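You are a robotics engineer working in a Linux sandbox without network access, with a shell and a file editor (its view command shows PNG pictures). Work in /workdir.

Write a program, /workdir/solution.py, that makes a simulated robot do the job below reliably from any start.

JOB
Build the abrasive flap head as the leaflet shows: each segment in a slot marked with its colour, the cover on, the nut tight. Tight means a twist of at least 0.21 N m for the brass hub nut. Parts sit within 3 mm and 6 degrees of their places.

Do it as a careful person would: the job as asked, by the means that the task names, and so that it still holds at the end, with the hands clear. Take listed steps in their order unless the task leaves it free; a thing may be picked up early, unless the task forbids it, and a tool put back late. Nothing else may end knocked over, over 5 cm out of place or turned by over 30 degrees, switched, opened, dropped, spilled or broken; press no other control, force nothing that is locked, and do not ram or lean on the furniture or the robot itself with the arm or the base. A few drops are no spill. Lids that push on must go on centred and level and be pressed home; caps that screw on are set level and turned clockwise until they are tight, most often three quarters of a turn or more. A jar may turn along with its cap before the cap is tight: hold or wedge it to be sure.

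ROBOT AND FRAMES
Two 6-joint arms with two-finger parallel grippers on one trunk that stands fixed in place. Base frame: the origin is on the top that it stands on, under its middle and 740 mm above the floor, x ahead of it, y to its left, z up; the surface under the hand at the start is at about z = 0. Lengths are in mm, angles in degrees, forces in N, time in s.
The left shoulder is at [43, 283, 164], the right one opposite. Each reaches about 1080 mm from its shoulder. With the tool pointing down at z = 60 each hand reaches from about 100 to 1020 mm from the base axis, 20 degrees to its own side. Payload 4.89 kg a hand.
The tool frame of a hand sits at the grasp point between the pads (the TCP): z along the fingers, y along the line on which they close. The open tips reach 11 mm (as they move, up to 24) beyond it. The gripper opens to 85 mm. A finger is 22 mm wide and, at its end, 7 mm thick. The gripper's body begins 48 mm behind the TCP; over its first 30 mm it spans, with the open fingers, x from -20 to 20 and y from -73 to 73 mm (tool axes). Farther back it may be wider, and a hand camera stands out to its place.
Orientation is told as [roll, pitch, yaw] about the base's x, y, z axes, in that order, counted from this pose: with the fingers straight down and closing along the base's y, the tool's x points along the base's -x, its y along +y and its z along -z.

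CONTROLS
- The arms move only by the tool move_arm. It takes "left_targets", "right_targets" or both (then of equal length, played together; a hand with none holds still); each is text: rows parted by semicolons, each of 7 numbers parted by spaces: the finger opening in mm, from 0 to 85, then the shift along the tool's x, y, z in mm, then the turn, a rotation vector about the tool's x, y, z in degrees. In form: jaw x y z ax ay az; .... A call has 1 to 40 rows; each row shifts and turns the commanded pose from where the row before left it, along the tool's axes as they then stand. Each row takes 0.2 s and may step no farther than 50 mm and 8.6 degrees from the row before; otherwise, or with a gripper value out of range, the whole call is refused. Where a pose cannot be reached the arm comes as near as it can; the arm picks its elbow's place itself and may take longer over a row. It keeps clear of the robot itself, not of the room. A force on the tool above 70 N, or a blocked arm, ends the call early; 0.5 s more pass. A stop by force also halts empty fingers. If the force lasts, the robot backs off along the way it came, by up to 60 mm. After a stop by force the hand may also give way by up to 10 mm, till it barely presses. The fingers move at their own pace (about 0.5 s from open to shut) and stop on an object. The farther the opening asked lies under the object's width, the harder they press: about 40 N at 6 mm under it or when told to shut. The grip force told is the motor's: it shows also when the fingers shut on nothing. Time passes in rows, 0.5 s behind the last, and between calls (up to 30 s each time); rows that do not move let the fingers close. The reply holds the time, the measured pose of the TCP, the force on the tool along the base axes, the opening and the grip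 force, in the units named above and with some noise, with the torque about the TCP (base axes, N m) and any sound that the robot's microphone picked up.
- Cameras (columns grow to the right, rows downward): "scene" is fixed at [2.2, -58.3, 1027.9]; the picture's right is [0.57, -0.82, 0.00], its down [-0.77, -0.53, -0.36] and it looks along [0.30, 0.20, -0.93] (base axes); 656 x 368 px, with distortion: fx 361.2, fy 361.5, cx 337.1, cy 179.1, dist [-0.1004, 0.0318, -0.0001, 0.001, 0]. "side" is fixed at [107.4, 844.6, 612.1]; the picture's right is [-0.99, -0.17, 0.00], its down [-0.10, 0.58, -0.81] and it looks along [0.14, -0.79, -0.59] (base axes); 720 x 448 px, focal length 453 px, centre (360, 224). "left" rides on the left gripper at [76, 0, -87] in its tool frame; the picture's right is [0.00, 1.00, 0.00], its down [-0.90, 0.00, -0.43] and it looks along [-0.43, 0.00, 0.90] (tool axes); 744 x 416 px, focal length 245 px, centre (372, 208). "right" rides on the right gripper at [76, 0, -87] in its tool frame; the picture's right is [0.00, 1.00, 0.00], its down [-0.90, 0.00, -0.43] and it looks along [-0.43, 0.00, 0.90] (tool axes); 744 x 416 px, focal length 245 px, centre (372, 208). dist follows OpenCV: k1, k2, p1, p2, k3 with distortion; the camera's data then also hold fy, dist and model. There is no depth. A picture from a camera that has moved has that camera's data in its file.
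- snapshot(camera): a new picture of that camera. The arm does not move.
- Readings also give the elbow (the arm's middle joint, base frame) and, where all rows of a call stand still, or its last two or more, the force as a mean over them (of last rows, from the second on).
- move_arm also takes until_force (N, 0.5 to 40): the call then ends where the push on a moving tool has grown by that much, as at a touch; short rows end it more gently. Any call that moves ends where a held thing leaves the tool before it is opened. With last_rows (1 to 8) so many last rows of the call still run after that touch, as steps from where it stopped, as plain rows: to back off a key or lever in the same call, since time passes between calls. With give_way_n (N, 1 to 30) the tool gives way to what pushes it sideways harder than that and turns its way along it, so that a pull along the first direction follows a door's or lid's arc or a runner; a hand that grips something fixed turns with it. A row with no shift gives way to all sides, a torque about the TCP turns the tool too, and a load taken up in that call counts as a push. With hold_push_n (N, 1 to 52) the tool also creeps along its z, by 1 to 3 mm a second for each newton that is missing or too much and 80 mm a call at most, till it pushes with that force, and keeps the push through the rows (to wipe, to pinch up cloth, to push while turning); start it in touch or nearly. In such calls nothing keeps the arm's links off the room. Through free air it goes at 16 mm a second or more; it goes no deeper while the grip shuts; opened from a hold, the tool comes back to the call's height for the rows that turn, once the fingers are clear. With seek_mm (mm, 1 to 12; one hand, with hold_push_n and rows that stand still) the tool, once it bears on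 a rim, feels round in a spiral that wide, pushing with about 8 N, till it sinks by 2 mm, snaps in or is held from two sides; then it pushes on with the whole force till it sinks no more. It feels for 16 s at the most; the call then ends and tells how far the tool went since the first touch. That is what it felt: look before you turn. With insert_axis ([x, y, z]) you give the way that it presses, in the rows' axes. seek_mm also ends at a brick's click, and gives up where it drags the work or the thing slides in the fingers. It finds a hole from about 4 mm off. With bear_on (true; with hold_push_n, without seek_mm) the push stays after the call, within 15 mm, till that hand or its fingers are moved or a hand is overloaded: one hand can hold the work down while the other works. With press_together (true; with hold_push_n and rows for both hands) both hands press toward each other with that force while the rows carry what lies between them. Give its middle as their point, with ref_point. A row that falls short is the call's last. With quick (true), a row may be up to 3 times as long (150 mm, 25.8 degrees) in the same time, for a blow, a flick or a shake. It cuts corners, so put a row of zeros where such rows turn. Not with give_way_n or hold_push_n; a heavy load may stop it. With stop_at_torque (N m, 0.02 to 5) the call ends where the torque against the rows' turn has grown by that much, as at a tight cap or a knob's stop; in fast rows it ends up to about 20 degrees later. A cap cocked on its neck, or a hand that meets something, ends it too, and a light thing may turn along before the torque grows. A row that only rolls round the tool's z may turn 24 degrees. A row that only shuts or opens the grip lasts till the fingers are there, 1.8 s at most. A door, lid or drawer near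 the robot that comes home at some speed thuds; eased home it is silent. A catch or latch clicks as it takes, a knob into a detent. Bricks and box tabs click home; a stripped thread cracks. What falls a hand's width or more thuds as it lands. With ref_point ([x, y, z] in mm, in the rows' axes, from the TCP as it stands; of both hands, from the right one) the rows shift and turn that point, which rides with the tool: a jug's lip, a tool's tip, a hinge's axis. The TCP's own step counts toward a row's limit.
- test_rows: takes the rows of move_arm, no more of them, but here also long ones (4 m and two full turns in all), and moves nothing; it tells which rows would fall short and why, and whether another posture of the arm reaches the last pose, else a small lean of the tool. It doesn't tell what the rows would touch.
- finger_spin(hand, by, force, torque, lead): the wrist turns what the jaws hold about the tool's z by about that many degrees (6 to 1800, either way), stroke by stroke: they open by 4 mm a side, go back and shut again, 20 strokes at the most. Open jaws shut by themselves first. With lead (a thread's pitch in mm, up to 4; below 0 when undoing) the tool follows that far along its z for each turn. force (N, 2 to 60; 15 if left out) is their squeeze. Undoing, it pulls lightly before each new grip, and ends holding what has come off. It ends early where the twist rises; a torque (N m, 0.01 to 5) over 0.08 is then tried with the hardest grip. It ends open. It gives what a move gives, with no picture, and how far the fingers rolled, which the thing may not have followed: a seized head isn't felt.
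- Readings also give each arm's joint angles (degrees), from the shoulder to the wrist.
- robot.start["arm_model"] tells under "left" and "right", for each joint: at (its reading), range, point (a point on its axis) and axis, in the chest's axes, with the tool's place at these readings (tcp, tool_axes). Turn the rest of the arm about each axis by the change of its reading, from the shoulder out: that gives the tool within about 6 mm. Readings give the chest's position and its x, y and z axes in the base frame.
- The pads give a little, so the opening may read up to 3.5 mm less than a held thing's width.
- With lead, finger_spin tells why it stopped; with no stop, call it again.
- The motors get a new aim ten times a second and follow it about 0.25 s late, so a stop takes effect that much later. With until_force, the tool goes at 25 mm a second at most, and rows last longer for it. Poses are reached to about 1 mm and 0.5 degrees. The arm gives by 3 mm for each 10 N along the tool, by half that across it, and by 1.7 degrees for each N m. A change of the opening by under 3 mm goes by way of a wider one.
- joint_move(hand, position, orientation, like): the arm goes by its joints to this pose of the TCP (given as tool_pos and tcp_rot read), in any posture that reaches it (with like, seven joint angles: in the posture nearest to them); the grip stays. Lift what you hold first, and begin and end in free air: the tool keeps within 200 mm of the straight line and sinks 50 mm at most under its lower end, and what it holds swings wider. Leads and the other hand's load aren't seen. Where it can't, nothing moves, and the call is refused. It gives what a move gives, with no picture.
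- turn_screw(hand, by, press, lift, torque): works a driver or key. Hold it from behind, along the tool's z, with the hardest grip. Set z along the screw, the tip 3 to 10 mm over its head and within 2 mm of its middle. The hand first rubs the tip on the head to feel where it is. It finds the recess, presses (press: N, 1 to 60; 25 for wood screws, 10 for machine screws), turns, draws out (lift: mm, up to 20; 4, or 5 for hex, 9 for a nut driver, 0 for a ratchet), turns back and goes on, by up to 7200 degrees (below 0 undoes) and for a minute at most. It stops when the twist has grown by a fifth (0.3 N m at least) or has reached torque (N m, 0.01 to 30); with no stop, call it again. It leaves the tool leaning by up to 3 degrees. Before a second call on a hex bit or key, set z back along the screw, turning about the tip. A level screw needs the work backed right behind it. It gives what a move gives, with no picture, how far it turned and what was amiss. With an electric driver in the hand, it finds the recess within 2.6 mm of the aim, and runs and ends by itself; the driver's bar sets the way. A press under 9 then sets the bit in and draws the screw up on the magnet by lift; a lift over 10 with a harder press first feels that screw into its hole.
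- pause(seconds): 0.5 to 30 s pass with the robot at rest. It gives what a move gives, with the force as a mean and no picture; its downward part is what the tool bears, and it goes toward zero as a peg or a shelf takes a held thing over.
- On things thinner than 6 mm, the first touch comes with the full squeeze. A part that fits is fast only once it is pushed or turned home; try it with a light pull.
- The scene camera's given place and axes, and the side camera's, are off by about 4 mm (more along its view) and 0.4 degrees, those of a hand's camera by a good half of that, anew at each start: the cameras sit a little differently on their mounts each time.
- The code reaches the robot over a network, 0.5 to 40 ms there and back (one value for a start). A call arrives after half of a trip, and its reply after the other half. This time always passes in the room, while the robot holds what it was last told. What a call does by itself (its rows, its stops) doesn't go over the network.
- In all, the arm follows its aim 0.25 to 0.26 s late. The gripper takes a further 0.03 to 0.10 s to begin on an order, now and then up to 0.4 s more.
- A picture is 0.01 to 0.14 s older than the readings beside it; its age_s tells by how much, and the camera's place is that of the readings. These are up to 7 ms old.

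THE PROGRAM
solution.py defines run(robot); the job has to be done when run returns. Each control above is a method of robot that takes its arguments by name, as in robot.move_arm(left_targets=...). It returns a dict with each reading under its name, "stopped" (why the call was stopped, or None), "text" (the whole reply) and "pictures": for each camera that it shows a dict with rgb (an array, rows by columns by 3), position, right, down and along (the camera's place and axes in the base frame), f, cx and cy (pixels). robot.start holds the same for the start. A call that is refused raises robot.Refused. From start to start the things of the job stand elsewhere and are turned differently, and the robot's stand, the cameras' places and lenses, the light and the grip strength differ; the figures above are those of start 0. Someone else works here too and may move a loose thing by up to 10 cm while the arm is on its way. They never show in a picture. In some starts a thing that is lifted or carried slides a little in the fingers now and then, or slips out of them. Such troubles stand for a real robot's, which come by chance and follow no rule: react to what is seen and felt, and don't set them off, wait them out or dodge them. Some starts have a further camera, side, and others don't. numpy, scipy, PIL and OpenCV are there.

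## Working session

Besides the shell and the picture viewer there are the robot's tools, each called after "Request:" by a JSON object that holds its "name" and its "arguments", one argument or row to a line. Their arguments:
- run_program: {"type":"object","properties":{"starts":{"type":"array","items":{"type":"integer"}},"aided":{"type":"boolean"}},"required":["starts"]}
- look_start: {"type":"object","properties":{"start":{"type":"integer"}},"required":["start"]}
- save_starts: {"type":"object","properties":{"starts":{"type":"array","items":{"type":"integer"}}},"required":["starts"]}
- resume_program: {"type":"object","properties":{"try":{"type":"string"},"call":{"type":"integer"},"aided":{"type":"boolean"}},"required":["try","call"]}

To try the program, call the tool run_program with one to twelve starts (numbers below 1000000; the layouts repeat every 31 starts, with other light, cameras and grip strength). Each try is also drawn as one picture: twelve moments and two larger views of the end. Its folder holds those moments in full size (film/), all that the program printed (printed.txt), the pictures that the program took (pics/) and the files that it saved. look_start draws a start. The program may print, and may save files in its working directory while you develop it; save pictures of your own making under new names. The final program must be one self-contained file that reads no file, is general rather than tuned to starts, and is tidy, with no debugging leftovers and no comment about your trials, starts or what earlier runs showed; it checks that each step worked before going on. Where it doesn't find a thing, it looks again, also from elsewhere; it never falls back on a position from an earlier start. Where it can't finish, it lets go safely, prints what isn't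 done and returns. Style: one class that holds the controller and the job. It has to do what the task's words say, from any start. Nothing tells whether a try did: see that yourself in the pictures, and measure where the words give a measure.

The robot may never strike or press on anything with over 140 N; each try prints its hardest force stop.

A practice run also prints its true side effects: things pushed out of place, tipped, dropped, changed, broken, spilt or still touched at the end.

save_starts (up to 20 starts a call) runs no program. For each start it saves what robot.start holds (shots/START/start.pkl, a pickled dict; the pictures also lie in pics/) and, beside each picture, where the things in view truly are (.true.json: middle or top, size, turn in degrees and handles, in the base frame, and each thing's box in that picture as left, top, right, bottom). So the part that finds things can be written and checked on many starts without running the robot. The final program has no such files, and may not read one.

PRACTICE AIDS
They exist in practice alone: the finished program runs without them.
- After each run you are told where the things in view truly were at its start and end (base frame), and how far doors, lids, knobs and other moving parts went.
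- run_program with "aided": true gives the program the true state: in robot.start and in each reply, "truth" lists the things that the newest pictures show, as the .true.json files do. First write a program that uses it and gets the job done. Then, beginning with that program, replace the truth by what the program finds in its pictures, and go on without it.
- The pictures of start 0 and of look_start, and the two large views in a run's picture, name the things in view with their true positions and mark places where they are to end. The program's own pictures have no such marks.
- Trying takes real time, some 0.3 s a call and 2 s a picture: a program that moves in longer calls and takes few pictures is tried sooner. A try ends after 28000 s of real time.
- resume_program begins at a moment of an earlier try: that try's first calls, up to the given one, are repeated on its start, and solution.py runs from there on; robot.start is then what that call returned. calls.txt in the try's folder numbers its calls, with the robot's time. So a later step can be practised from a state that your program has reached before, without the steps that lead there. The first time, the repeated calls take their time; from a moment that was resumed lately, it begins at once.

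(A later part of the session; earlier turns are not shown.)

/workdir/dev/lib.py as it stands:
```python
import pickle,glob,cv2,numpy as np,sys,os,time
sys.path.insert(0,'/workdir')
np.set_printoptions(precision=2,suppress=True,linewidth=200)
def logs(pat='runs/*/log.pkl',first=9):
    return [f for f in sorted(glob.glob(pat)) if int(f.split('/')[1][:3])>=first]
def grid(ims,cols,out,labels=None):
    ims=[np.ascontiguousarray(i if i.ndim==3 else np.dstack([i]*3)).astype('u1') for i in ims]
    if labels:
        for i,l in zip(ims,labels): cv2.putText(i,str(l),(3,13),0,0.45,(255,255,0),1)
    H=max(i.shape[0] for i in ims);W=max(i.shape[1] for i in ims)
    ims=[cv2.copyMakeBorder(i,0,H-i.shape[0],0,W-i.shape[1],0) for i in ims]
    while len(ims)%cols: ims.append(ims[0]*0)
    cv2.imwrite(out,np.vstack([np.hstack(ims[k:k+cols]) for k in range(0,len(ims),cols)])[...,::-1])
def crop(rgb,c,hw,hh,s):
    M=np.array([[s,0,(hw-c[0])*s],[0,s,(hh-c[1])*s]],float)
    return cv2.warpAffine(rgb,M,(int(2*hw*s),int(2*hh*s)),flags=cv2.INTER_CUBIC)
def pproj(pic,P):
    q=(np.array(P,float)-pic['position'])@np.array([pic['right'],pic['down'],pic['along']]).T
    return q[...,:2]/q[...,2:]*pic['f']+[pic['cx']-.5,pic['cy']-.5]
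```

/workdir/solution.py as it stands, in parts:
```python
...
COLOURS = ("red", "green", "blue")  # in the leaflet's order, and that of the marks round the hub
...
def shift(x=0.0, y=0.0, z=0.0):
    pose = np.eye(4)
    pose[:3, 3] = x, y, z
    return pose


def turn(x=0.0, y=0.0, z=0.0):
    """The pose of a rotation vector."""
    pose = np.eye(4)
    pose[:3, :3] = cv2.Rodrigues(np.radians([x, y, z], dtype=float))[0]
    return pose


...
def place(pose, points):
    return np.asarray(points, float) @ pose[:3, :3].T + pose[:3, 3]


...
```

Request:
{"name": "run_program", "arguments": {
  "starts": [0,1,2,3,7,12,13,17,18,21,22,26],
  "aided": true
}}

```text
start 0: the program ran to its end; ended at 92 s after 63 calls; force stops 0; side effects: none; picture: runs/013_start0/film.png
truly, at the start (base frame, mm): slotted hub middle [165.0, 49.0, 40.0], turned 140.0 degrees; coarse abrasive segment middle [298.0, 401.0, 20.0], turned 112.0 degrees; medium abrasive segment middle [296.0, 258.0, 20.0], turned -180.0 degrees; fine abrasive segment middle [179.0, 385.0, 6.0], turned -6.0 degrees; coarse abrasive segment middle [362.0, -49.0, 20.0], turned 160.0 degrees; medium abrasive segment middle [193.0, 440.0, 6.0], turned 128.0 degrees; fine abrasive segment middle [436.0, -177.0, 20.0], turned 105.0 degrees; coarse abrasive segment middle [331.0, 57.0, 20.0], turned 52.0 degrees; medium abrasive segment middle [134.0, -204.0, 20.0], turned 62.0 degrees; fine abrasive segment middle [317.0, -286.0, 20.0], turned 126.0 degrees; hub cover middle [142.0, -102.0, 8.0], turned -157.0 degrees; brass hub nut middle [338.0, 183.0, 9.0], turned 89.0 degrees; flap head leaflet middle [574.0, 83.0, 133.0], turned -94.0 degrees; ribbed block middle [230.0,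 -220.0, 10.0], turned -90.0 degrees
truly, at the end (base frame, mm): slotted hub middle [165.0, 49.0, 40.0], turned 140.0 degrees; coarse abrasive segment middle [298.0, 401.0, 20.0], turned 112.0 degrees; medium abrasive segment middle [296.0, 258.0, 20.0], turned -180.0 degrees; fine abrasive segment middle [179.0, 385.0, 6.0], turned -6.0 degrees; coarse abrasive segment middle [362.0, -49.0, 20.0], turned 160.0 degrees; medium abrasive segment middle [193.0, 440.0, 6.0], turned 128.0 degrees; fine abrasive segment middle [436.0, -177.0, 20.0], turned 105.0 degrees; coarse abrasive segment middle [331.0, 57.0, 20.0], turned 52.0 degrees; medium abrasive segment middle [134.0, -204.0, 20.0], turned 62.0 degrees; fine abrasive segment middle [317.0, -286.0, 20.0], turned 126.0 degrees; hub cover middle [142.0, -102.0, 8.0], turned -157.0 degrees; brass hub nut middle [338.0, 183.0, 9.0], turned 89.0 degrees; ribbed block middle [220.0, 253.0, 10.0], turned -90.0 degrees

start 1: the program ran to its end; ended at 83 s after 62 calls; force stops 0; side effects: none; picture: runs/013_start1/film.png
truly, at the start (base frame, mm): slotted hub middle [297.0, -46.0, 40.0], turned -96.0 degrees; coarse abrasive segment middle [156.0, 328.0, 6.0], turned 43.0 degrees; medium abrasive segment middle [131.0, -78.0, 20.0], turned 39.0 degrees; fine abrasive segment middle [314.0, 286.0, 20.0], turned 12.0 degrees; coarse abrasive segment middle [343.0, -244.0, 20.0], turned -16.0 degrees; medium abrasive segment middle [133.0, 157.0, 20.0], turned 33.0 degrees; fine abrasive segment middle [186.0, 105.0, 20.0], turned -34.0 degrees; coarse abrasive segment middle [341.0, 109.0, 20.0], turned -148.0 degrees; medium abrasive segment middle [140.0, -303.0, 20.0], turned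 51.0 degrees; fine abrasive segment middle [269.0, -339.0, 20.0], turned 180.0 degrees; hub cover middle [437.0, -187.0, 8.0], turned 162.0 degrees; brass hub nut middle [205.0, 459.0, 9.0], turned -65.0 degrees; flap head leaflet middle [547.0, 108.0, 133.0], turned -70.0 degrees; ribbed block middle [237.0, -246.0, 10.0], turned -87.0 degrees; ribbed block middle [230.0, 260.0, 10.0], turned -90.0 degrees
truly, at the end (base frame, mm): slotted hub middle [297.0, -46.0, 40.0], turned -96.0 degrees; coarse abrasive segment middle [156.0, 328.0, 6.0], turned 43.0 degrees; medium abrasive segment middle [131.0, -78.0, 20.0], turned 39.0 degrees; fine abrasive segment middle [314.0, 286.0, 20.0], turned 12.0 degrees; coarse abrasive segment middle [343.0, -244.0, 20.0], turned -16.0 degrees; medium abrasive segment middle [133.0, 157.0, 20.0], turned 33.0 degrees; fine abrasive segment middle [186.0, 105.0, 20.0], turned -34.0 degrees; coarse abrasive segment middle [341.0, 109.0, 20.0], turned -148.0 degrees; medium abrasive segment middle [140.0, -303.0, 20.0], turned 51.0 degrees; fine abrasive segment middle [269.0, -339.0, 20.0], turned 180.0 degrees; hub cover middle [437.0, -187.0, 8.0], turned 162.0 degrees; brass hub nut middle [205.0, 459.0, 9.0], turned -65.0 degrees; ribbed block middle [230.0, 260.0, 10.0], turned -90.0 degrees; flap head leaflet middle [547.0, 108.0, 133.0], turned -70.0 degrees

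start 2: the program ran to its end; ended at 103 s after 71 calls; force stops 0; side effects: none; picture: runs/013_start2/film.png
truly, at the start (base frame, mm): slotted hub middle [366.0, -321.0, 40.0], turned 53.0 degrees; coarse abrasive segment middle [61.0, 87.0, 6.0], turned 52.0 degrees; medium abrasive segment middle [326.0, 269.0, 20.0], turned -24.0 degrees; fine abrasive segment middle [249.0, 333.0, 20.0], turned -49.0 degrees; coarse abrasive segment middle [140.0, -259.0, 20.0], turned 44.0 degrees; medium abrasive segment middle [212.0, -181.0, 20.0], turned -174.0 degrees; fine abrasive segment middle [357.0, 31.0, 20.0], turned -179.0 degrees; coarse abrasive segment middle [372.0, 126.0, 20.0], turned 110.0 degrees; medium abrasive segment middle [146.0, -89.0, 20.0], turned -174.0 degrees; fine abrasive segment middle [214.0, -462.0, 6.0], turned 130.0 degrees; hub cover middle [410.0, -133.0, 8.0], turned -28.0 degrees; brass hub nut middle [316.0, 201.0, 9.0], turned 82.0 degrees; flap head leaflet middle [576.0, -156.0, 133.0], turned -93.0 degrees; ribbed block middle [158.0, 162.0, 10.0], turned -106.0 degrees
truly, at the end (base frame, mm): slotted hub middle [366.0, -321.0, 40.0], turned 53.0 degrees; coarse abrasive segment middle [61.0, 87.0, 6.0], turned 52.0 degrees; medium abrasive segment middle [326.0, 269.0, 20.0], turned -24.0 degrees; fine abrasive segment middle [249.0, 333.0, 20.0], turned -49.0 degrees; coarse abrasive segment middle [140.0, -259.0, 20.0], turned 44.0 degrees; medium abrasive segment middle [212.0, -181.0, 20.0], turned -174.0 degrees; fine abrasive segment middle [357.0, 31.0, 20.0], turned -179.0 degrees; coarse abrasive segment middle [372.0, 126.0, 20.0], turned 110.0 degrees; medium abrasive segment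 middle [146.0, -89.0, 20.0], turned -174.0 degrees; fine abrasive segment middle [214.0, -462.0, 6.0], turned 130.0 degrees; hub cover middle [410.0, -133.0, 8.0], turned -28.0 degrees; brass hub nut middle [316.0, 201.0, 9.0], turned 82.0 degrees; ribbed block middle [158.0, 162.0, 10.0], turned -106.0 degrees

start 3: the program ran to its end; ended at 122 s after 82 calls; force stops 0; side effects: none; picture: runs/013_start3/film.png
truly, at the start (base frame, mm): slotted hub middle [383.0, 4.0, 40.0], turned 92.0 degrees; coarse abrasive segment middle [208.0, 398.0, 20.0], turned -4.0 degrees; medium abrasive segment middle [412.0, 192.0, 20.0], turned 45.0 degrees; fine abrasive segment middle [167.0, 83.0, 12.0], turned 140.0 degrees; coarse abrasive segment middle [437.0, -103.0, 20.0], turned -105.0 degrees; medium abrasive segment middle [363.0, 168.0, 20.0], turned 68.0 degrees; fine abrasive segment middle [343.0, -291.0, 20.0], turned 117.0 degrees; coarse abrasive segment middle [299.0, 421.0, 20.0], turned 153.0 degrees; medium abrasive segment middle [150.0, -54.0, 20.0], turned -137.0 degrees; fine abrasive segment middle [133.0, -267.0, 20.0], turned 17.0 degrees; hub cover middle [51.0, -91.0, 8.0], turned 84.0 degrees; brass hub nut middle [277.0, 155.0, 9.0], turned 139.0 degrees; flap head leaflet middle [577.0, -25.0, 133.0], turned -94.0 degrees
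truly, at the end (base frame, mm): slotted hub middle [383.0, 4.0, 40.0], turned 92.0 degrees; coarse abrasive segment middle [208.0, 398.0, 20.0], turned -4.0 degrees; medium abrasive segment middle [412.0, 192.0, 20.0], turned 45.0 degrees; fine abrasive segment middle [167.0, 83.0, 12.0], turned 140.0 degrees; coarse abrasive segment middle [437.0, -103.0, 20.0], turned -105.0 degrees; medium abrasive segment middle [363.0, 168.0, 20.0], turned 68.0 degrees; fine abrasive segment middle [343.0, -291.0, 20.0], turned 117.0 degrees; coarse abrasive segment middle [299.0, 421.0, 20.0], turned 153.0 degrees; medium abrasive segment middle [150.0, -54.0, 20.0], turned -137.0 degrees; fine abrasive segment middle [133.0, -267.0, 20.0], turned 17.0 degrees; hub cover middle [51.0, -91.0, 8.0], turned 84.0 degrees; brass hub nut middle [277.0, 155.0, 9.0], turned 139.0 degrees; flap head leaflet middle [577.0, -25.0, 133.0], turned -94.0 degrees; ribbed block middle [141.0, 218.0, 10.0], turned -60.0 degrees

start 7: the program ran to its end; ended at 112 s after 71 calls; force stops 0; side effects: none; picture: runs/013_start7/film.png
truly, at the start (base frame, mm): slotted hub middle [218.0, -42.0, 40.0], turned -89.0 degrees; coarse abrasive segment middle [251.0, 101.0, 20.0], turned 0.0 degrees; medium abrasive segment middle [250.0, 290.0, 20.0], turned 133.0 degrees; fine abrasive segment middle [316.0, 153.0, 20.0], turned -157.0 degrees; coarse abrasive segment middle [168.0, -368.0, 32.0], turned 75.0 degrees; medium abrasive segment middle [165.0, 58.0, 20.0], turned 159.0 degrees; fine abrasive segment middle [321.0, 14.0, 20.0], turned 0.0 degrees; coarse abrasive segment middle [103.0, 174.0, 20.0], turned 119.0 degrees; medium abrasive segment middle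 [220.0, -189.0, 20.0], turned -69.0 degrees; fine abrasive segment middle [371.0, -107.0, 20.0], turned 72.0 degrees; hub cover middle [64.0, -131.0, 8.0], turned 65.0 degrees; brass hub nut middle [364.0, 280.0, 9.0], turned -73.0 degrees; flap head leaflet middle [532.0, -11.0, 133.0], turned -97.0 degrees
truly, at the end (base frame, mm): slotted hub middle [218.0, -42.0, 40.0], turned -89.0 degrees; coarse abrasive segment middle [251.0, 101.0, 20.0], turned 0.0 degrees; medium abrasive segment middle [250.0, 290.0, 20.0], turned 133.0 degrees; fine abrasive segment middle [316.0, 153.0, 20.0], turned -157.0 degrees; coarse abrasive segment middle [168.0, -368.0, 32.0], turned 75.0 degrees; medium abrasive segment middle [165.0, 58.0, 20.0], turned 159.0 degrees; fine abrasive segment middle [321.0, 14.0, 20.0], turned 0.0 degrees; coarse abrasive segment middle [103.0, 174.0, 20.0], turned 119.0 degrees; medium abrasive segment middle [220.0, -189.0, 20.0], turned -69.0 degrees; fine abrasive segment middle [371.0, -107.0, 20.0], turned 72.0 degrees; hub cover middle [64.0, -131.0, 8.0], turned 65.0 degrees; brass hub nut middle [364.0, 280.0, 9.0], turned -73.0 degrees; ribbed block middle [180.0, 210.0, 10.0], turned -90.0 degrees; flap head leaflet middle [532.0, -11.0, 133.0], turned -97.0 degrees

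start 12: the program ran to its end; ended at 99 s after 70 calls; force stops 0; side effects: none; picture: runs/013_start12/film.png
truly, at the start (base frame, mm): slotted hub middle [361.0, -45.0, 40.0], turned -4.0 degrees; coarse abrasive segment middle [278.0, 6.0, 20.0], turned 88.0 degrees; medium abrasive segment middle [343.0, -195.0, 20.0], turned -59.0 degrees; fine abrasive segment middle [421.0, 90.0, 20.0], turned 69.0 degrees; coarse abrasive segment middle [155.0, -144.0, 20.0], turned -3.0 degrees; medium abrasive segment middle [140.0, 233.0, 20.0], turned 138.0 degrees; fine abrasive segment middle [321.0, -267.0, 20.0], turned 34.0 degrees; coarse abrasive segment middle [224.0, -124.0, 20.0], turned -36.0 degrees; medium abrasive segment middle [181.0, -421.0, 11.0], turned -81.0 degrees; fine abrasive segment middle [388.0, -376.0, 20.0], turned 170.0 degrees; hub cover middle [398.0, -280.0, 8.0], turned -16.0 degrees; brass hub nut middle [206.0, -57.0, 9.0], turned 146.0 degrees; flap head leaflet middle [581.0, -198.0, 133.0], turned -85.0 degrees; ribbed block middle [230.0, -320.0, 10.0], turned -90.0 degrees
truly, at the end (base frame, mm): slotted hub middle [361.0, -45.0, 40.0], turned -4.0 degrees; coarse abrasive segment middle [278.0, 6.0, 20.0], turned 88.0 degrees; medium abrasive segment middle [343.0, -195.0, 20.0], turned -59.0 degrees; fine abrasive segment middle [421.0, 90.0, 20.0], turned 69.0 degrees; coarse abrasive segment middle [155.0, -144.0, 20.0], turned -3.0 degrees; medium abrasive segment middle [140.0, 233.0, 20.0], turned 138.0 degrees; fine abrasive segment middle [321.0, -267.0, 20.0], turned 34.0 degrees; coarse abrasive segment middle [224.0, -124.0, 20.0], turned -36.0 degrees; medium abrasive segment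 middle [181.0, -421.0, 11.0], turned -81.0 degrees; fine abrasive segment middle [388.0, -376.0, 20.0], turned 170.0 degrees; hub cover middle [398.0, -280.0, 8.0], turned -16.0 degrees; brass hub nut middle [206.0, -57.0, 9.0], turned 146.0 degrees; ribbed block middle [126.0, 107.0, 10.0], turned -86.0 degrees; flap head leaflet middle [581.0, -198.0, 133.0], turned -85.0 degrees

start 13: the program ran to its end; ended at 94 s after 67 calls; force stops 0; side effects: none; picture: runs/013_start13/film.png
truly, at the start (base frame, mm): slotted hub middle [360.0, -140.0, 40.0], turned 107.0 degrees; coarse abrasive segment middle [356.0, -17.0, 20.0], turned -56.0 degrees; medium abrasive segment middle [213.0, -188.0, 20.0], turned -38.0 degrees; fine abrasive segment middle [304.0, 225.0, 20.0], turned 168.0 degrees; coarse abrasive segment middle [289.0, -33.0, 20.0], turned 83.0 degrees; medium abrasive segment middle [163.0, 276.0, 20.0], turned -103.0 degrees; fine abrasive segment middle [261.0, -429.0, 20.0], turned -4.0 degrees; coarse abrasive segment middle [334.0, 99.0, 20.0], turned -143.0 degrees; medium abrasive segment middle [237.0, -90.0, 20.0], turned 13.0 degrees; fine abrasive segment middle [213.0, -357.0, 28.0], turned -3.0 degrees; hub cover middle [357.0, -290.0, 8.0], turned 9.0 degrees; brass hub nut middle [139.0, -58.0, 9.0], turned -150.0 degrees; flap head leaflet middle [584.0, -197.0, 133.0], turned -94.0 degrees; ribbed block middle [230.0, 160.0, 10.0], turned -90.0 degrees; brass stop peg middle [350.0, -980.0, 39.0], turned 90.0 degrees
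truly, at the end (base frame, mm): slotted hub middle [360.0, -140.0, 40.0], turned 107.0 degrees; coarse abrasive segment middle [356.0, -17.0, 20.0], turned -56.0 degrees; medium abrasive segment middle [213.0, -188.0, 20.0], turned -38.0 degrees; fine abrasive segment middle [304.0, 225.0, 20.0], turned 168.0 degrees; coarse abrasive segment middle [289.0, -33.0, 20.0], turned 83.0 degrees; medium abrasive segment middle [163.0, 276.0, 20.0], turned -103.0 degrees; fine abrasive segment middle [261.0, -429.0, 20.0], turned -4.0 degrees; coarse abrasive segment middle [334.0, 99.0, 20.0], turned -143.0 degrees; medium abrasive segment middle [237.0, -90.0, 20.0], turned 13.0 degrees; fine abrasive segment middle [213.0, -357.0, 28.0], turned -3.0 degrees; hub cover middle [357.0, -290.0, 8.0], turned 9.0 degrees; brass hub nut middle [139.0, -58.0, 9.0], turned -150.0 degrees; ribbed block middle [230.0, 160.0, 10.0], turned -90.0 degrees

start 17: the program ran to its end; ended at 115 s after 82 calls; force stops 0; side effects: none; picture: runs/013_start17/film.png
truly, at the start (base frame, mm): slotted hub middle [260.0, -90.0, 40.0], turned -90.0 degrees; coarse abrasive segment middle [180.0, -164.0, 20.0], turned -73.0 degrees; medium abrasive segment middle [392.0, 14.0, 20.0], turned 135.0 degrees; fine abrasive segment middle [295.0, 294.0, 20.0], turned -103.0 degrees; coarse abrasive segment middle [274.0, -303.0, 27.0], turned 23.0 degrees; medium abrasive segment middle [390.0, 187.0, 20.0], turned -129.0 degrees; fine abrasive segment middle [261.0, 11.0, 20.0], turned -122.0 degrees; coarse abrasive segment middle [191.0, 263.0, 6.0], turned -33.0 degrees; medium abrasive segment middle [398.0, -171.0, 20.0], turned 179.0 degrees; fine abrasive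 segment middle [147.0, -283.0, 20.0], turned 1.0 degrees; hub cover middle [349.0, -364.0, 8.0], turned -63.0 degrees; brass hub nut middle [268.0, -221.0, 9.0], turned 70.0 degrees; flap head leaflet middle [577.0, -32.0, 133.0], turned -79.0 degrees
truly, at the end (base frame, mm): slotted hub middle [260.0, -90.0, 40.0], turned -90.0 degrees; coarse abrasive segment middle [180.0, -164.0, 20.0], turned -73.0 degrees; medium abrasive segment middle [392.0, 14.0, 20.0], turned 135.0 degrees; fine abrasive segment middle [295.0, 294.0, 20.0], turned -103.0 degrees; coarse abrasive segment middle [274.0, -303.0, 27.0], turned 23.0 degrees; medium abrasive segment middle [390.0, 187.0, 20.0], turned -129.0 degrees; fine abrasive segment middle [261.0, 11.0, 20.0], turned -122.0 degrees; coarse abrasive segment middle [191.0, 263.0, 6.0], turned -33.0 degrees; medium abrasive segment middle [398.0, -171.0, 20.0], turned 179.0 degrees; fine abrasive segment middle [147.0, -283.0, 20.0], turned 1.0 degrees; hub cover middle [349.0, -364.0, 8.0], turned -63.0 degrees; brass hub nut middle [268.0, -221.0, 9.0], turned 70.0 degrees; ribbed block middle [147.0, 122.0, 10.0], turned -96.0 degrees; flap head leaflet middle [577.0, -32.0, 133.0], turned -79.0 degrees

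start 18: the program ran to its end; ended at 84 s after 58 calls; force stops 0; side effects: none; picture: runs/013_start18/film.png
truly, at the start (base frame, mm): slotted hub middle [100.0, 118.0, 40.0], turned 106.0 degrees; coarse abrasive segment middle [406.0, 323.0, 20.0], turned 51.0 degrees; medium abrasive segment middle [176.0, 316.0, 20.0], turned -76.0 degrees; fine abrasive segment middle [406.0, 254.0, 20.0], turned -15.0 degrees; coarse abrasive segment middle [312.0, -122.0, 20.0], turned -5.0 degrees; medium abrasive segment middle [332.0, 348.0, 20.0], turned 150.0 degrees; fine abrasive segment middle [169.0, -8.0, 20.0], turned 58.0 degrees; coarse abrasive segment middle [321.0, 437.0, 20.0], turned 173.0 degrees; medium abrasive segment middle [156.0, -182.0, 20.0], turned -64.0 degrees; fine abrasive segment middle [355.0, 56.0, 20.0], turned 123.0 degrees; hub cover middle [322.0, -221.0, 8.0], turned -107.0 degrees; brass hub nut middle [98.0, 225.0, 9.0], turned -15.0 degrees; flap head leaflet middle [560.0, 93.0, 133.0], turned -87.0 degrees; ribbed block middle [230.0, -120.0, 10.0], turned -90.0 degrees
truly, at the end (base frame, mm): slotted hub middle [100.0, 118.0, 40.0], turned 106.0 degrees; coarse abrasive segment middle [406.0, 323.0, 20.0], turned 51.0 degrees; medium abrasive segment middle [176.0, 316.0, 20.0], turned -76.0 degrees; fine abrasive segment middle [406.0, 254.0, 20.0], turned -15.0 degrees; coarse abrasive segment middle [312.0, -122.0, 20.0], turned -5.0 degrees; medium abrasive segment middle [332.0, 348.0, 20.0], turned 150.0 degrees; fine abrasive segment middle [169.0, -8.0, 20.0], turned 58.0 degrees; coarse abrasive segment middle [321.0, 437.0, 20.0], turned 173.0 degrees; medium abrasive segment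 middle [156.0, -182.0, 20.0], turned -64.0 degrees; fine abrasive segment middle [355.0, 56.0, 20.0], turned 123.0 degrees; hub cover middle [322.0, -221.0, 8.0], turned -107.0 degrees; brass hub nut middle [98.0, 225.0, 9.0], turned -15.0 degrees; ribbed block middle [230.0, 360.0, 10.0], turned -90.0 degrees; flap head leaflet middle [560.0, 93.0, 133.0], turned -87.0 degrees

start 21: the program ran to its end; ended at 92 s after 67 calls; force stops 0; side effects: none; picture: runs/013_start21/film.png
truly, at the start (base frame, mm): slotted hub middle [167.0, 76.0, 40.0], turned -57.0 degrees; coarse abrasive segment middle [350.0, 364.0, 20.0], turned -16.0 degrees; medium abrasive segment middle [309.0, -39.0, 20.0], turned -80.0 degrees; fine abrasive segment middle [290.0, 523.0, 20.0], turned -88.0 degrees; coarse abrasive segment middle [264.0, 207.0, 20.0], turned -144.0 degrees; medium abrasive segment middle [384.0, 196.0, 20.0], turned 145.0 degrees; fine abrasive segment middle [331.0, 135.0, 20.0], turned 106.0 degrees; coarse abrasive segment middle [158.0, 529.0, 6.0], turned 47.0 degrees; medium abrasive segment middle [87.0, -216.0, 20.0], turned -65.0 degrees; fine abrasive segment middle [349.0, -196.0, 20.0], turned -130.0 degrees; hub cover middle [291.0, -115.0, 8.0], turned 2.0 degrees; brass hub nut middle [374.0, 417.0, 9.0], turned -172.0 degrees; flap head leaflet middle [606.0, 136.0, 133.0], turned -92.0 degrees
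truly, at the end (base frame, mm): slotted hub middle [167.0, 76.0, 40.0], turned -57.0 degrees; coarse abrasive segment middle [350.0, 364.0, 20.0], turned -16.0 degrees; medium abrasive segment middle [309.0, -39.0, 20.0], turned -80.0 degrees; fine abrasive segment middle [290.0, 523.0, 20.0], turned -88.0 degrees; coarse abrasive segment middle [264.0, 207.0, 20.0], turned -144.0 degrees; medium abrasive segment middle [384.0, 196.0, 20.0], turned 145.0 degrees; fine abrasive segment middle [331.0, 135.0, 20.0], turned 106.0 degrees; coarse abrasive segment middle [158.0, 529.0, 6.0], turned 47.0 degrees; medium abrasive segment middle [87.0, -216.0, 20.0], turned -65.0 degrees; fine abrasive segment middle [349.0, -196.0, 20.0], turned -130.0 degrees; hub cover middle [291.0, -115.0, 8.0], turned 2.0 degrees; brass hub nut middle [374.0, 417.0, 9.0], turned -172.0 degrees; ribbed block middle [206.0, 393.0, 10.0], turned -90.0 degrees

start 22: the program ran to its end; ended at 90 s after 59 calls; force stops 0; side effects: none; picture: runs/013_start22/film.png
truly, at the start (base frame, mm): slotted hub middle [322.0, 14.0, 40.0], turned 84.0 degrees; coarse abrasive segment middle [111.0, 289.0, 20.0], turned 9.0 degrees; medium abrasive segment middle [195.0, 481.0, 6.0], turned 17.0 degrees; fine abrasive segment middle [103.0, 189.0, 20.0], turned -56.0 degrees; coarse abrasive segment middle [366.0, -138.0, 20.0], turned 165.0 degrees; medium abrasive segment middle [221.0, 3.0, 20.0], turned 119.0 degrees; fine abrasive segment middle [124.0, -56.0, 20.0], turned 92.0 degrees; coarse abrasive segment middle [320.0, 123.0, 20.0], turned 25.0 degrees; medium abrasive segment middle [301.0, -121.0, 20.0], turned -143.0 degrees; fine abrasive segment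 middle [217.0, -292.0, 20.0], turned 16.0 degrees; hub cover middle [-48.0, -113.0, 8.0], turned -94.0 degrees; brass hub nut middle [226.0, 152.0, 9.0], turned -93.0 degrees; flap head leaflet middle [537.0, -10.0, 133.0], turned -99.0 degrees
truly, at the end (base frame, mm): slotted hub middle [322.0, 14.0, 40.0], turned 84.0 degrees; coarse abrasive segment middle [111.0, 289.0, 20.0], turned 9.0 degrees; medium abrasive segment middle [195.0, 481.0, 6.0], turned 17.0 degrees; fine abrasive segment middle [103.0, 189.0, 20.0], turned -56.0 degrees; coarse abrasive segment middle [366.0, -138.0, 20.0], turned 165.0 degrees; medium abrasive segment middle [221.0, 3.0, 20.0], turned 119.0 degrees; fine abrasive segment middle [124.0, -56.0, 20.0], turned 92.0 degrees; coarse abrasive segment middle [320.0, 123.0, 20.0], turned 25.0 degrees; medium abrasive segment middle [301.0, -121.0, 20.0], turned -143.0 degrees; fine abrasive segment middle [217.0, -292.0, 20.0], turned 16.0 degrees; hub cover middle [-48.0, -113.0, 8.0], turned -94.0 degrees; brass hub nut middle [226.0, 152.0, 9.0], turned -93.0 degrees; ribbed block middle [180.0, 310.0, 10.0], turned -90.0 degrees; ribbed block middle [180.0, -170.0, 10.0], turned -90.0 degrees; flap head leaflet middle [537.0, -10.0, 133.0], turned -99.0 degrees

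start 26: the program ran to its end; ended at 132 s after 86 calls; force stops 0; side effects: none; picture: runs/013_start26/film.png
truly, at the start (base frame, mm): slotted hub middle [163.0, -89.0, 40.0], turned -24.0 degrees; coarse abrasive segment middle [220.0, 159.0, 11.0], turned 61.0 degrees; medium abrasive segment middle [276.0, -201.0, 20.0], turned -171.0 degrees; fine abrasive segment middle [426.0, 108.0, 20.0], turned 139.0 degrees; coarse abrasive segment middle [305.0, -343.0, 20.0], turned 73.0 degrees; medium abrasive segment middle [375.0, 210.0, 20.0], turned 8.0 degrees; fine abrasive segment middle [402.0, -160.0, 20.0], turned 155.0 degrees; coarse abrasive segment middle [363.0, -76.0, 20.0], turned 103.0 degrees; medium abrasive segment middle [138.0, -272.0, 20.0], turned -69.0 degrees; fine abrasive segment middle [387.0, -214.0, 20.0], turned -28.0 degrees; hub cover middle [406.0, 27.0, 8.0], turned 75.0 degrees; brass hub nut middle [129.0, 305.0, 9.0], turned -81.0 degrees; flap head leaflet middle [592.0, -104.0, 133.0], turned -99.0 degrees; ribbed block middle [284.0, 157.0, 10.0], turned -86.0 degrees
truly, at the end (base frame, mm): slotted hub middle [163.0, -89.0, 40.0], turned -24.0 degrees; coarse abrasive segment middle [220.0, 159.0, 11.0], turned 61.0 degrees; medium abrasive segment middle [276.0, -201.0, 20.0], turned -171.0 degrees; fine abrasive segment middle [426.0, 108.0, 20.0], turned 139.0 degrees; coarse abrasive segment middle [305.0, -343.0, 20.0], turned 73.0 degrees; medium abrasive segment middle [375.0, 210.0, 20.0], turned 8.0 degrees; fine abrasive segment middle [402.0, -160.0, 20.0], turned 155.0 degrees; coarse abrasive segment middle [363.0, -76.0, 20.0], turned 103.0 degrees; medium abrasive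 segment middle [138.0, -272.0, 20.0], turned -69.0 degrees; fine abrasive segment middle [387.0, -214.0, 20.0], turned -28.0 degrees; hub cover middle [406.0, 27.0, 8.0], turned 75.0 degrees; brass hub nut middle [129.0, 305.0, 9.0], turned -81.0 degrees; ribbed block middle [284.0, 157.0, 10.0], turned -86.0 degrees; ribbed block middle [230.0, -320.0, 10.0], turned -90.0 degrees; flap head leaflet middle [592.0, -104.0, 133.0], turned -99.0 degrees
```

```bash
cd /workdir
cat >> dev/lib.py <<'EOF'
def seg_pose(t):
    T=shift(*t['centre'])@turn(z=t['yaw'])@turn(x=t['tilt'] if t['tilt']>60 else 0)
    if t['tilt']==0 and t['centre'][2]==20: T[2,3]=19.5
    return T@shift(9)
KIND={'coarse':'red','medium':'green','fine':'blue'}
def kind_of(t):
    n=t['name']
    if 'abrasive segment' in n: return KIND[n.split()[0]]
    return {'slotted hub':'hub','hub cover':'cover','brass hub nut':'nut','ribbed block':'block','flap head leaflet':'leaflet'}.get(n)
def all_truth(D):
    T={}
    for e in [D['start']]+D['log']:
        for t in e['truth']:
            if kind_of(t): T[(t['name'],round(t['centre'][0]/1),round(t['centre'][1]/1))]=t
    return list(T.values())
EOF
cat > /tmp/a.py <<'EOF'
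exec(open('dev/lib.py').read())
from solution import *
ims=[];lb=[]
for k,f in enumerate(logs()):
    L=pickle.load(open(f,'rb'))['log']
    e=[e for e in L if e['tag']=='survey'];e=e[k%len(e)]
    ims.append(cv2.resize(e['pic']['rgb'][::-1,::-1],None,fx=.84,fy=.84,interpolation=cv2.INTER_AREA));lb.append(f[5:16]+e['hand'])
grid(ims[2:],3,'v/a.png',lb[2:])
EOF
python3 /tmp/a.py
```

```text
(no output)
```

View /workdir/v/a.png

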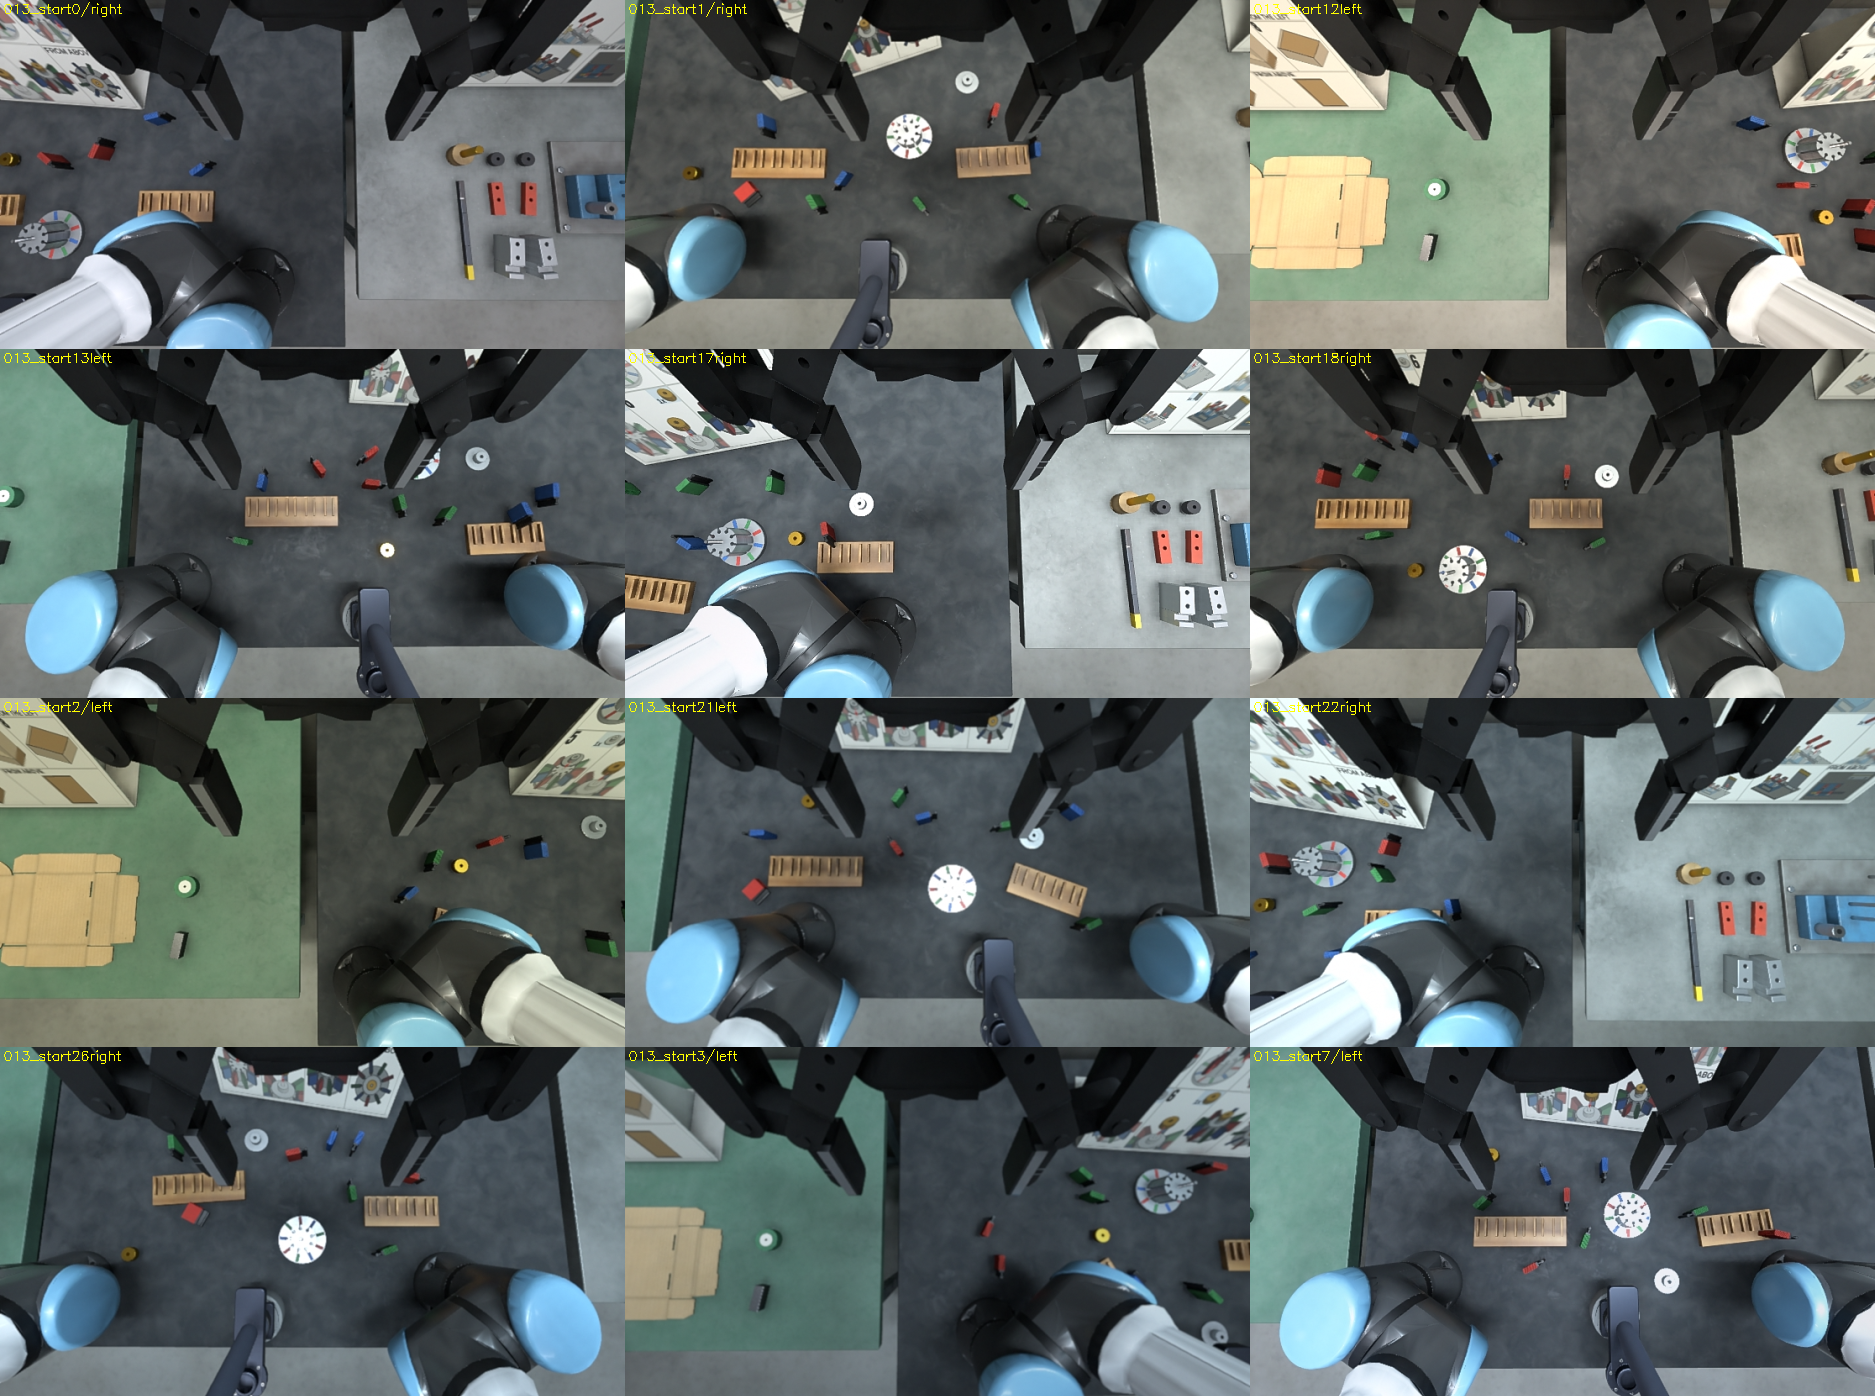

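```bash
cd /workdir && cat > /tmp/a.py <<'EOF'
exec(open('dev/lib.py').read())
from solution import *
S={}
def hullmask(pic,P):
    m=np.zeros((416,744),'u1');q=(P-pic['position'])@np.array(pic['along'])
    if q.min()<20: return m>0
    cv2.fillConvexPoly(m,cv2.convexHull((pproj(pic,P)*16).astype('i4')),1,shift=4);m[225:]=0
    return m>0
C=np.array(list(product((-1,1),repeat=3)))
tab=[]
for k,f in enumerate(logs()):
    D=pickle.load(open(f,'rb'));TT=all_truth(D)
    for e in D['log']:
        if e['tag'][0] not in('look','pre') and e['tag']!='cal': continue
        pic=e['pic'];rgb=pic['rgb'].astype('f4')
        px=rgb[:230:3,150:600:3].reshape(-1,3);g=np.median(px,0);tab.append((f[5:16],e['hand'],*g))
        im=cv2.GaussianBlur(rgb*70/g,(0,0),.7);hsv=cv2.cvtColor(im,cv2.COLOR_RGB2HSV)
        for t in TT:
            kd=kind_of(t)
            if np.linalg.norm(np.subtract(t['centre'],pic['position'])[:2])>190: continue
            if kd in COLOURS:
                if t['tilt'] not in(0,90): continue
                P=place(seg_pose(t),C*[11,4,17]+[3,0,0])
            elif kd=='block': P=place(shift(*t['centre'])@turn(z=t['yaw']),C*[t['size'][0]/2-4,31,7]-[0,0,2])
            elif kd=='nut': P=place(shift(*t['centre']),C*[10,10,8])
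            elif kd=='cover': P=place(shift(*t['centre'][:2],4),C*[19,19,0])
            else: continue
            S.setdefault(kd,[]).append(hsv[hullmask(pic,P)])
        S.setdefault('all',[]).append(hsv[::4,::4].reshape(-1,3))
ims=[];lb=[]
for kd,v in S.items():
    v=np.vstack(v);h=(v[:,0]+60)%360
    for ax,rng in((1,1),(2,300)):
        H=np.histogram2d(v[:,ax],h,[100,360],[[0,rng],[0,360]])[0]
        im=cv2.resize((np.log1p(H/H.max()*300)/np.log(301)*255).astype('u1')[::-1],(450,200),interpolation=0);im=cv2.applyColorMap(im,cv2.COLORMAP_INFERNO)[...,::-1].copy()
        for x in range(0,360,30): cv2.line(im,(int(x*1.25),192),(int(x*1.25),200),(255,255,255));cv2.putText(im,str(x-60),(int(x*1.25)-8,188),0,.3,(255,255,255))
        for y in range(0,200,40): cv2.line(im,(440,y),(450,y),(255,255,255))
        im[-1]=255;im[:,-1]=255
        ims.append(im);lb.append('                     '+kd+(' sat' if ax==1 else ' val/300'))
grid(ims,4,'v/a.png',lb)
import itertools
for k,g in itertools.groupby(sorted(tab),lambda t:t[:2]):
    a=np.array([t[2:] for t in g]);print(k,np.median(a,0),a.min(0),a.max(0),(a/a[:,1:2]).std(0))
EOF
python3 /tmp/a.py | head -14
```

```text
('009_start28', 'left') [ 86.  98. 104.] [72. 81. 87.] [ 96. 109. 117.] [0.02 0.   0.01]
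('009_start28', 'right') [73.5 84.5 90. ] [59. 68. 73.] [ 79.  93. 100.] [0.01 0.   0.02]
('009_start6/', 'left') [70. 72. 67.] [63. 64. 60.] [76. 77. 73.] [0.01 0.   0.01]
('009_start6/', 'right') [63. 65. 60.] [42. 43. 40.] [77. 81. 73.] [0.01 0.   0.02]
('013_start0/', 'left') [55. 59. 60.] [50. 53. 54.] [64. 69. 70.] [0.01 0.   0.01]
('013_start0/', 'right') [52.5 54.5 59. ] [46. 49. 52.] [64. 67. 72.] [0.01 0.   0.01]
('013_start1/', 'left') [80. 82. 78.] [75. 77. 74.] [85. 88. 85.] [0.01 0.   0.02]
('013_start1/', 'right') [72. 74. 72.] [47. 48. 47.] [83. 86. 84.] [0.01 0.   0.02]
('013_start12', 'left') [77.  77.5 75. ] [66. 65. 62.] [93. 93. 90.] [0.01 0.   0.01]
('013_start12', 'right') [70. 74. 74.] [56. 56. 55.] [79. 82. 81.] [0.02 0.   0.01]
('013_start13', 'left') [64. 69. 72.] [58. 64. 67.] [69. 74. 76.] [0.01 0.   0.01]
('013_start13', 'right') [53.5 58.  60. ] [41. 44. 46.] [69. 75. 78.] [0.01 0.   0.01]
('013_start17', 'left') [78.  84.5 88.5] [65. 72. 75.] [ 89.  98. 100.] [0.01 0.   0.01]
('013_start17', 'right') [77.5 82.5 85.5] [60. 64. 67.] [ 98. 102. 108.] [0.02 0.   0.02]
```

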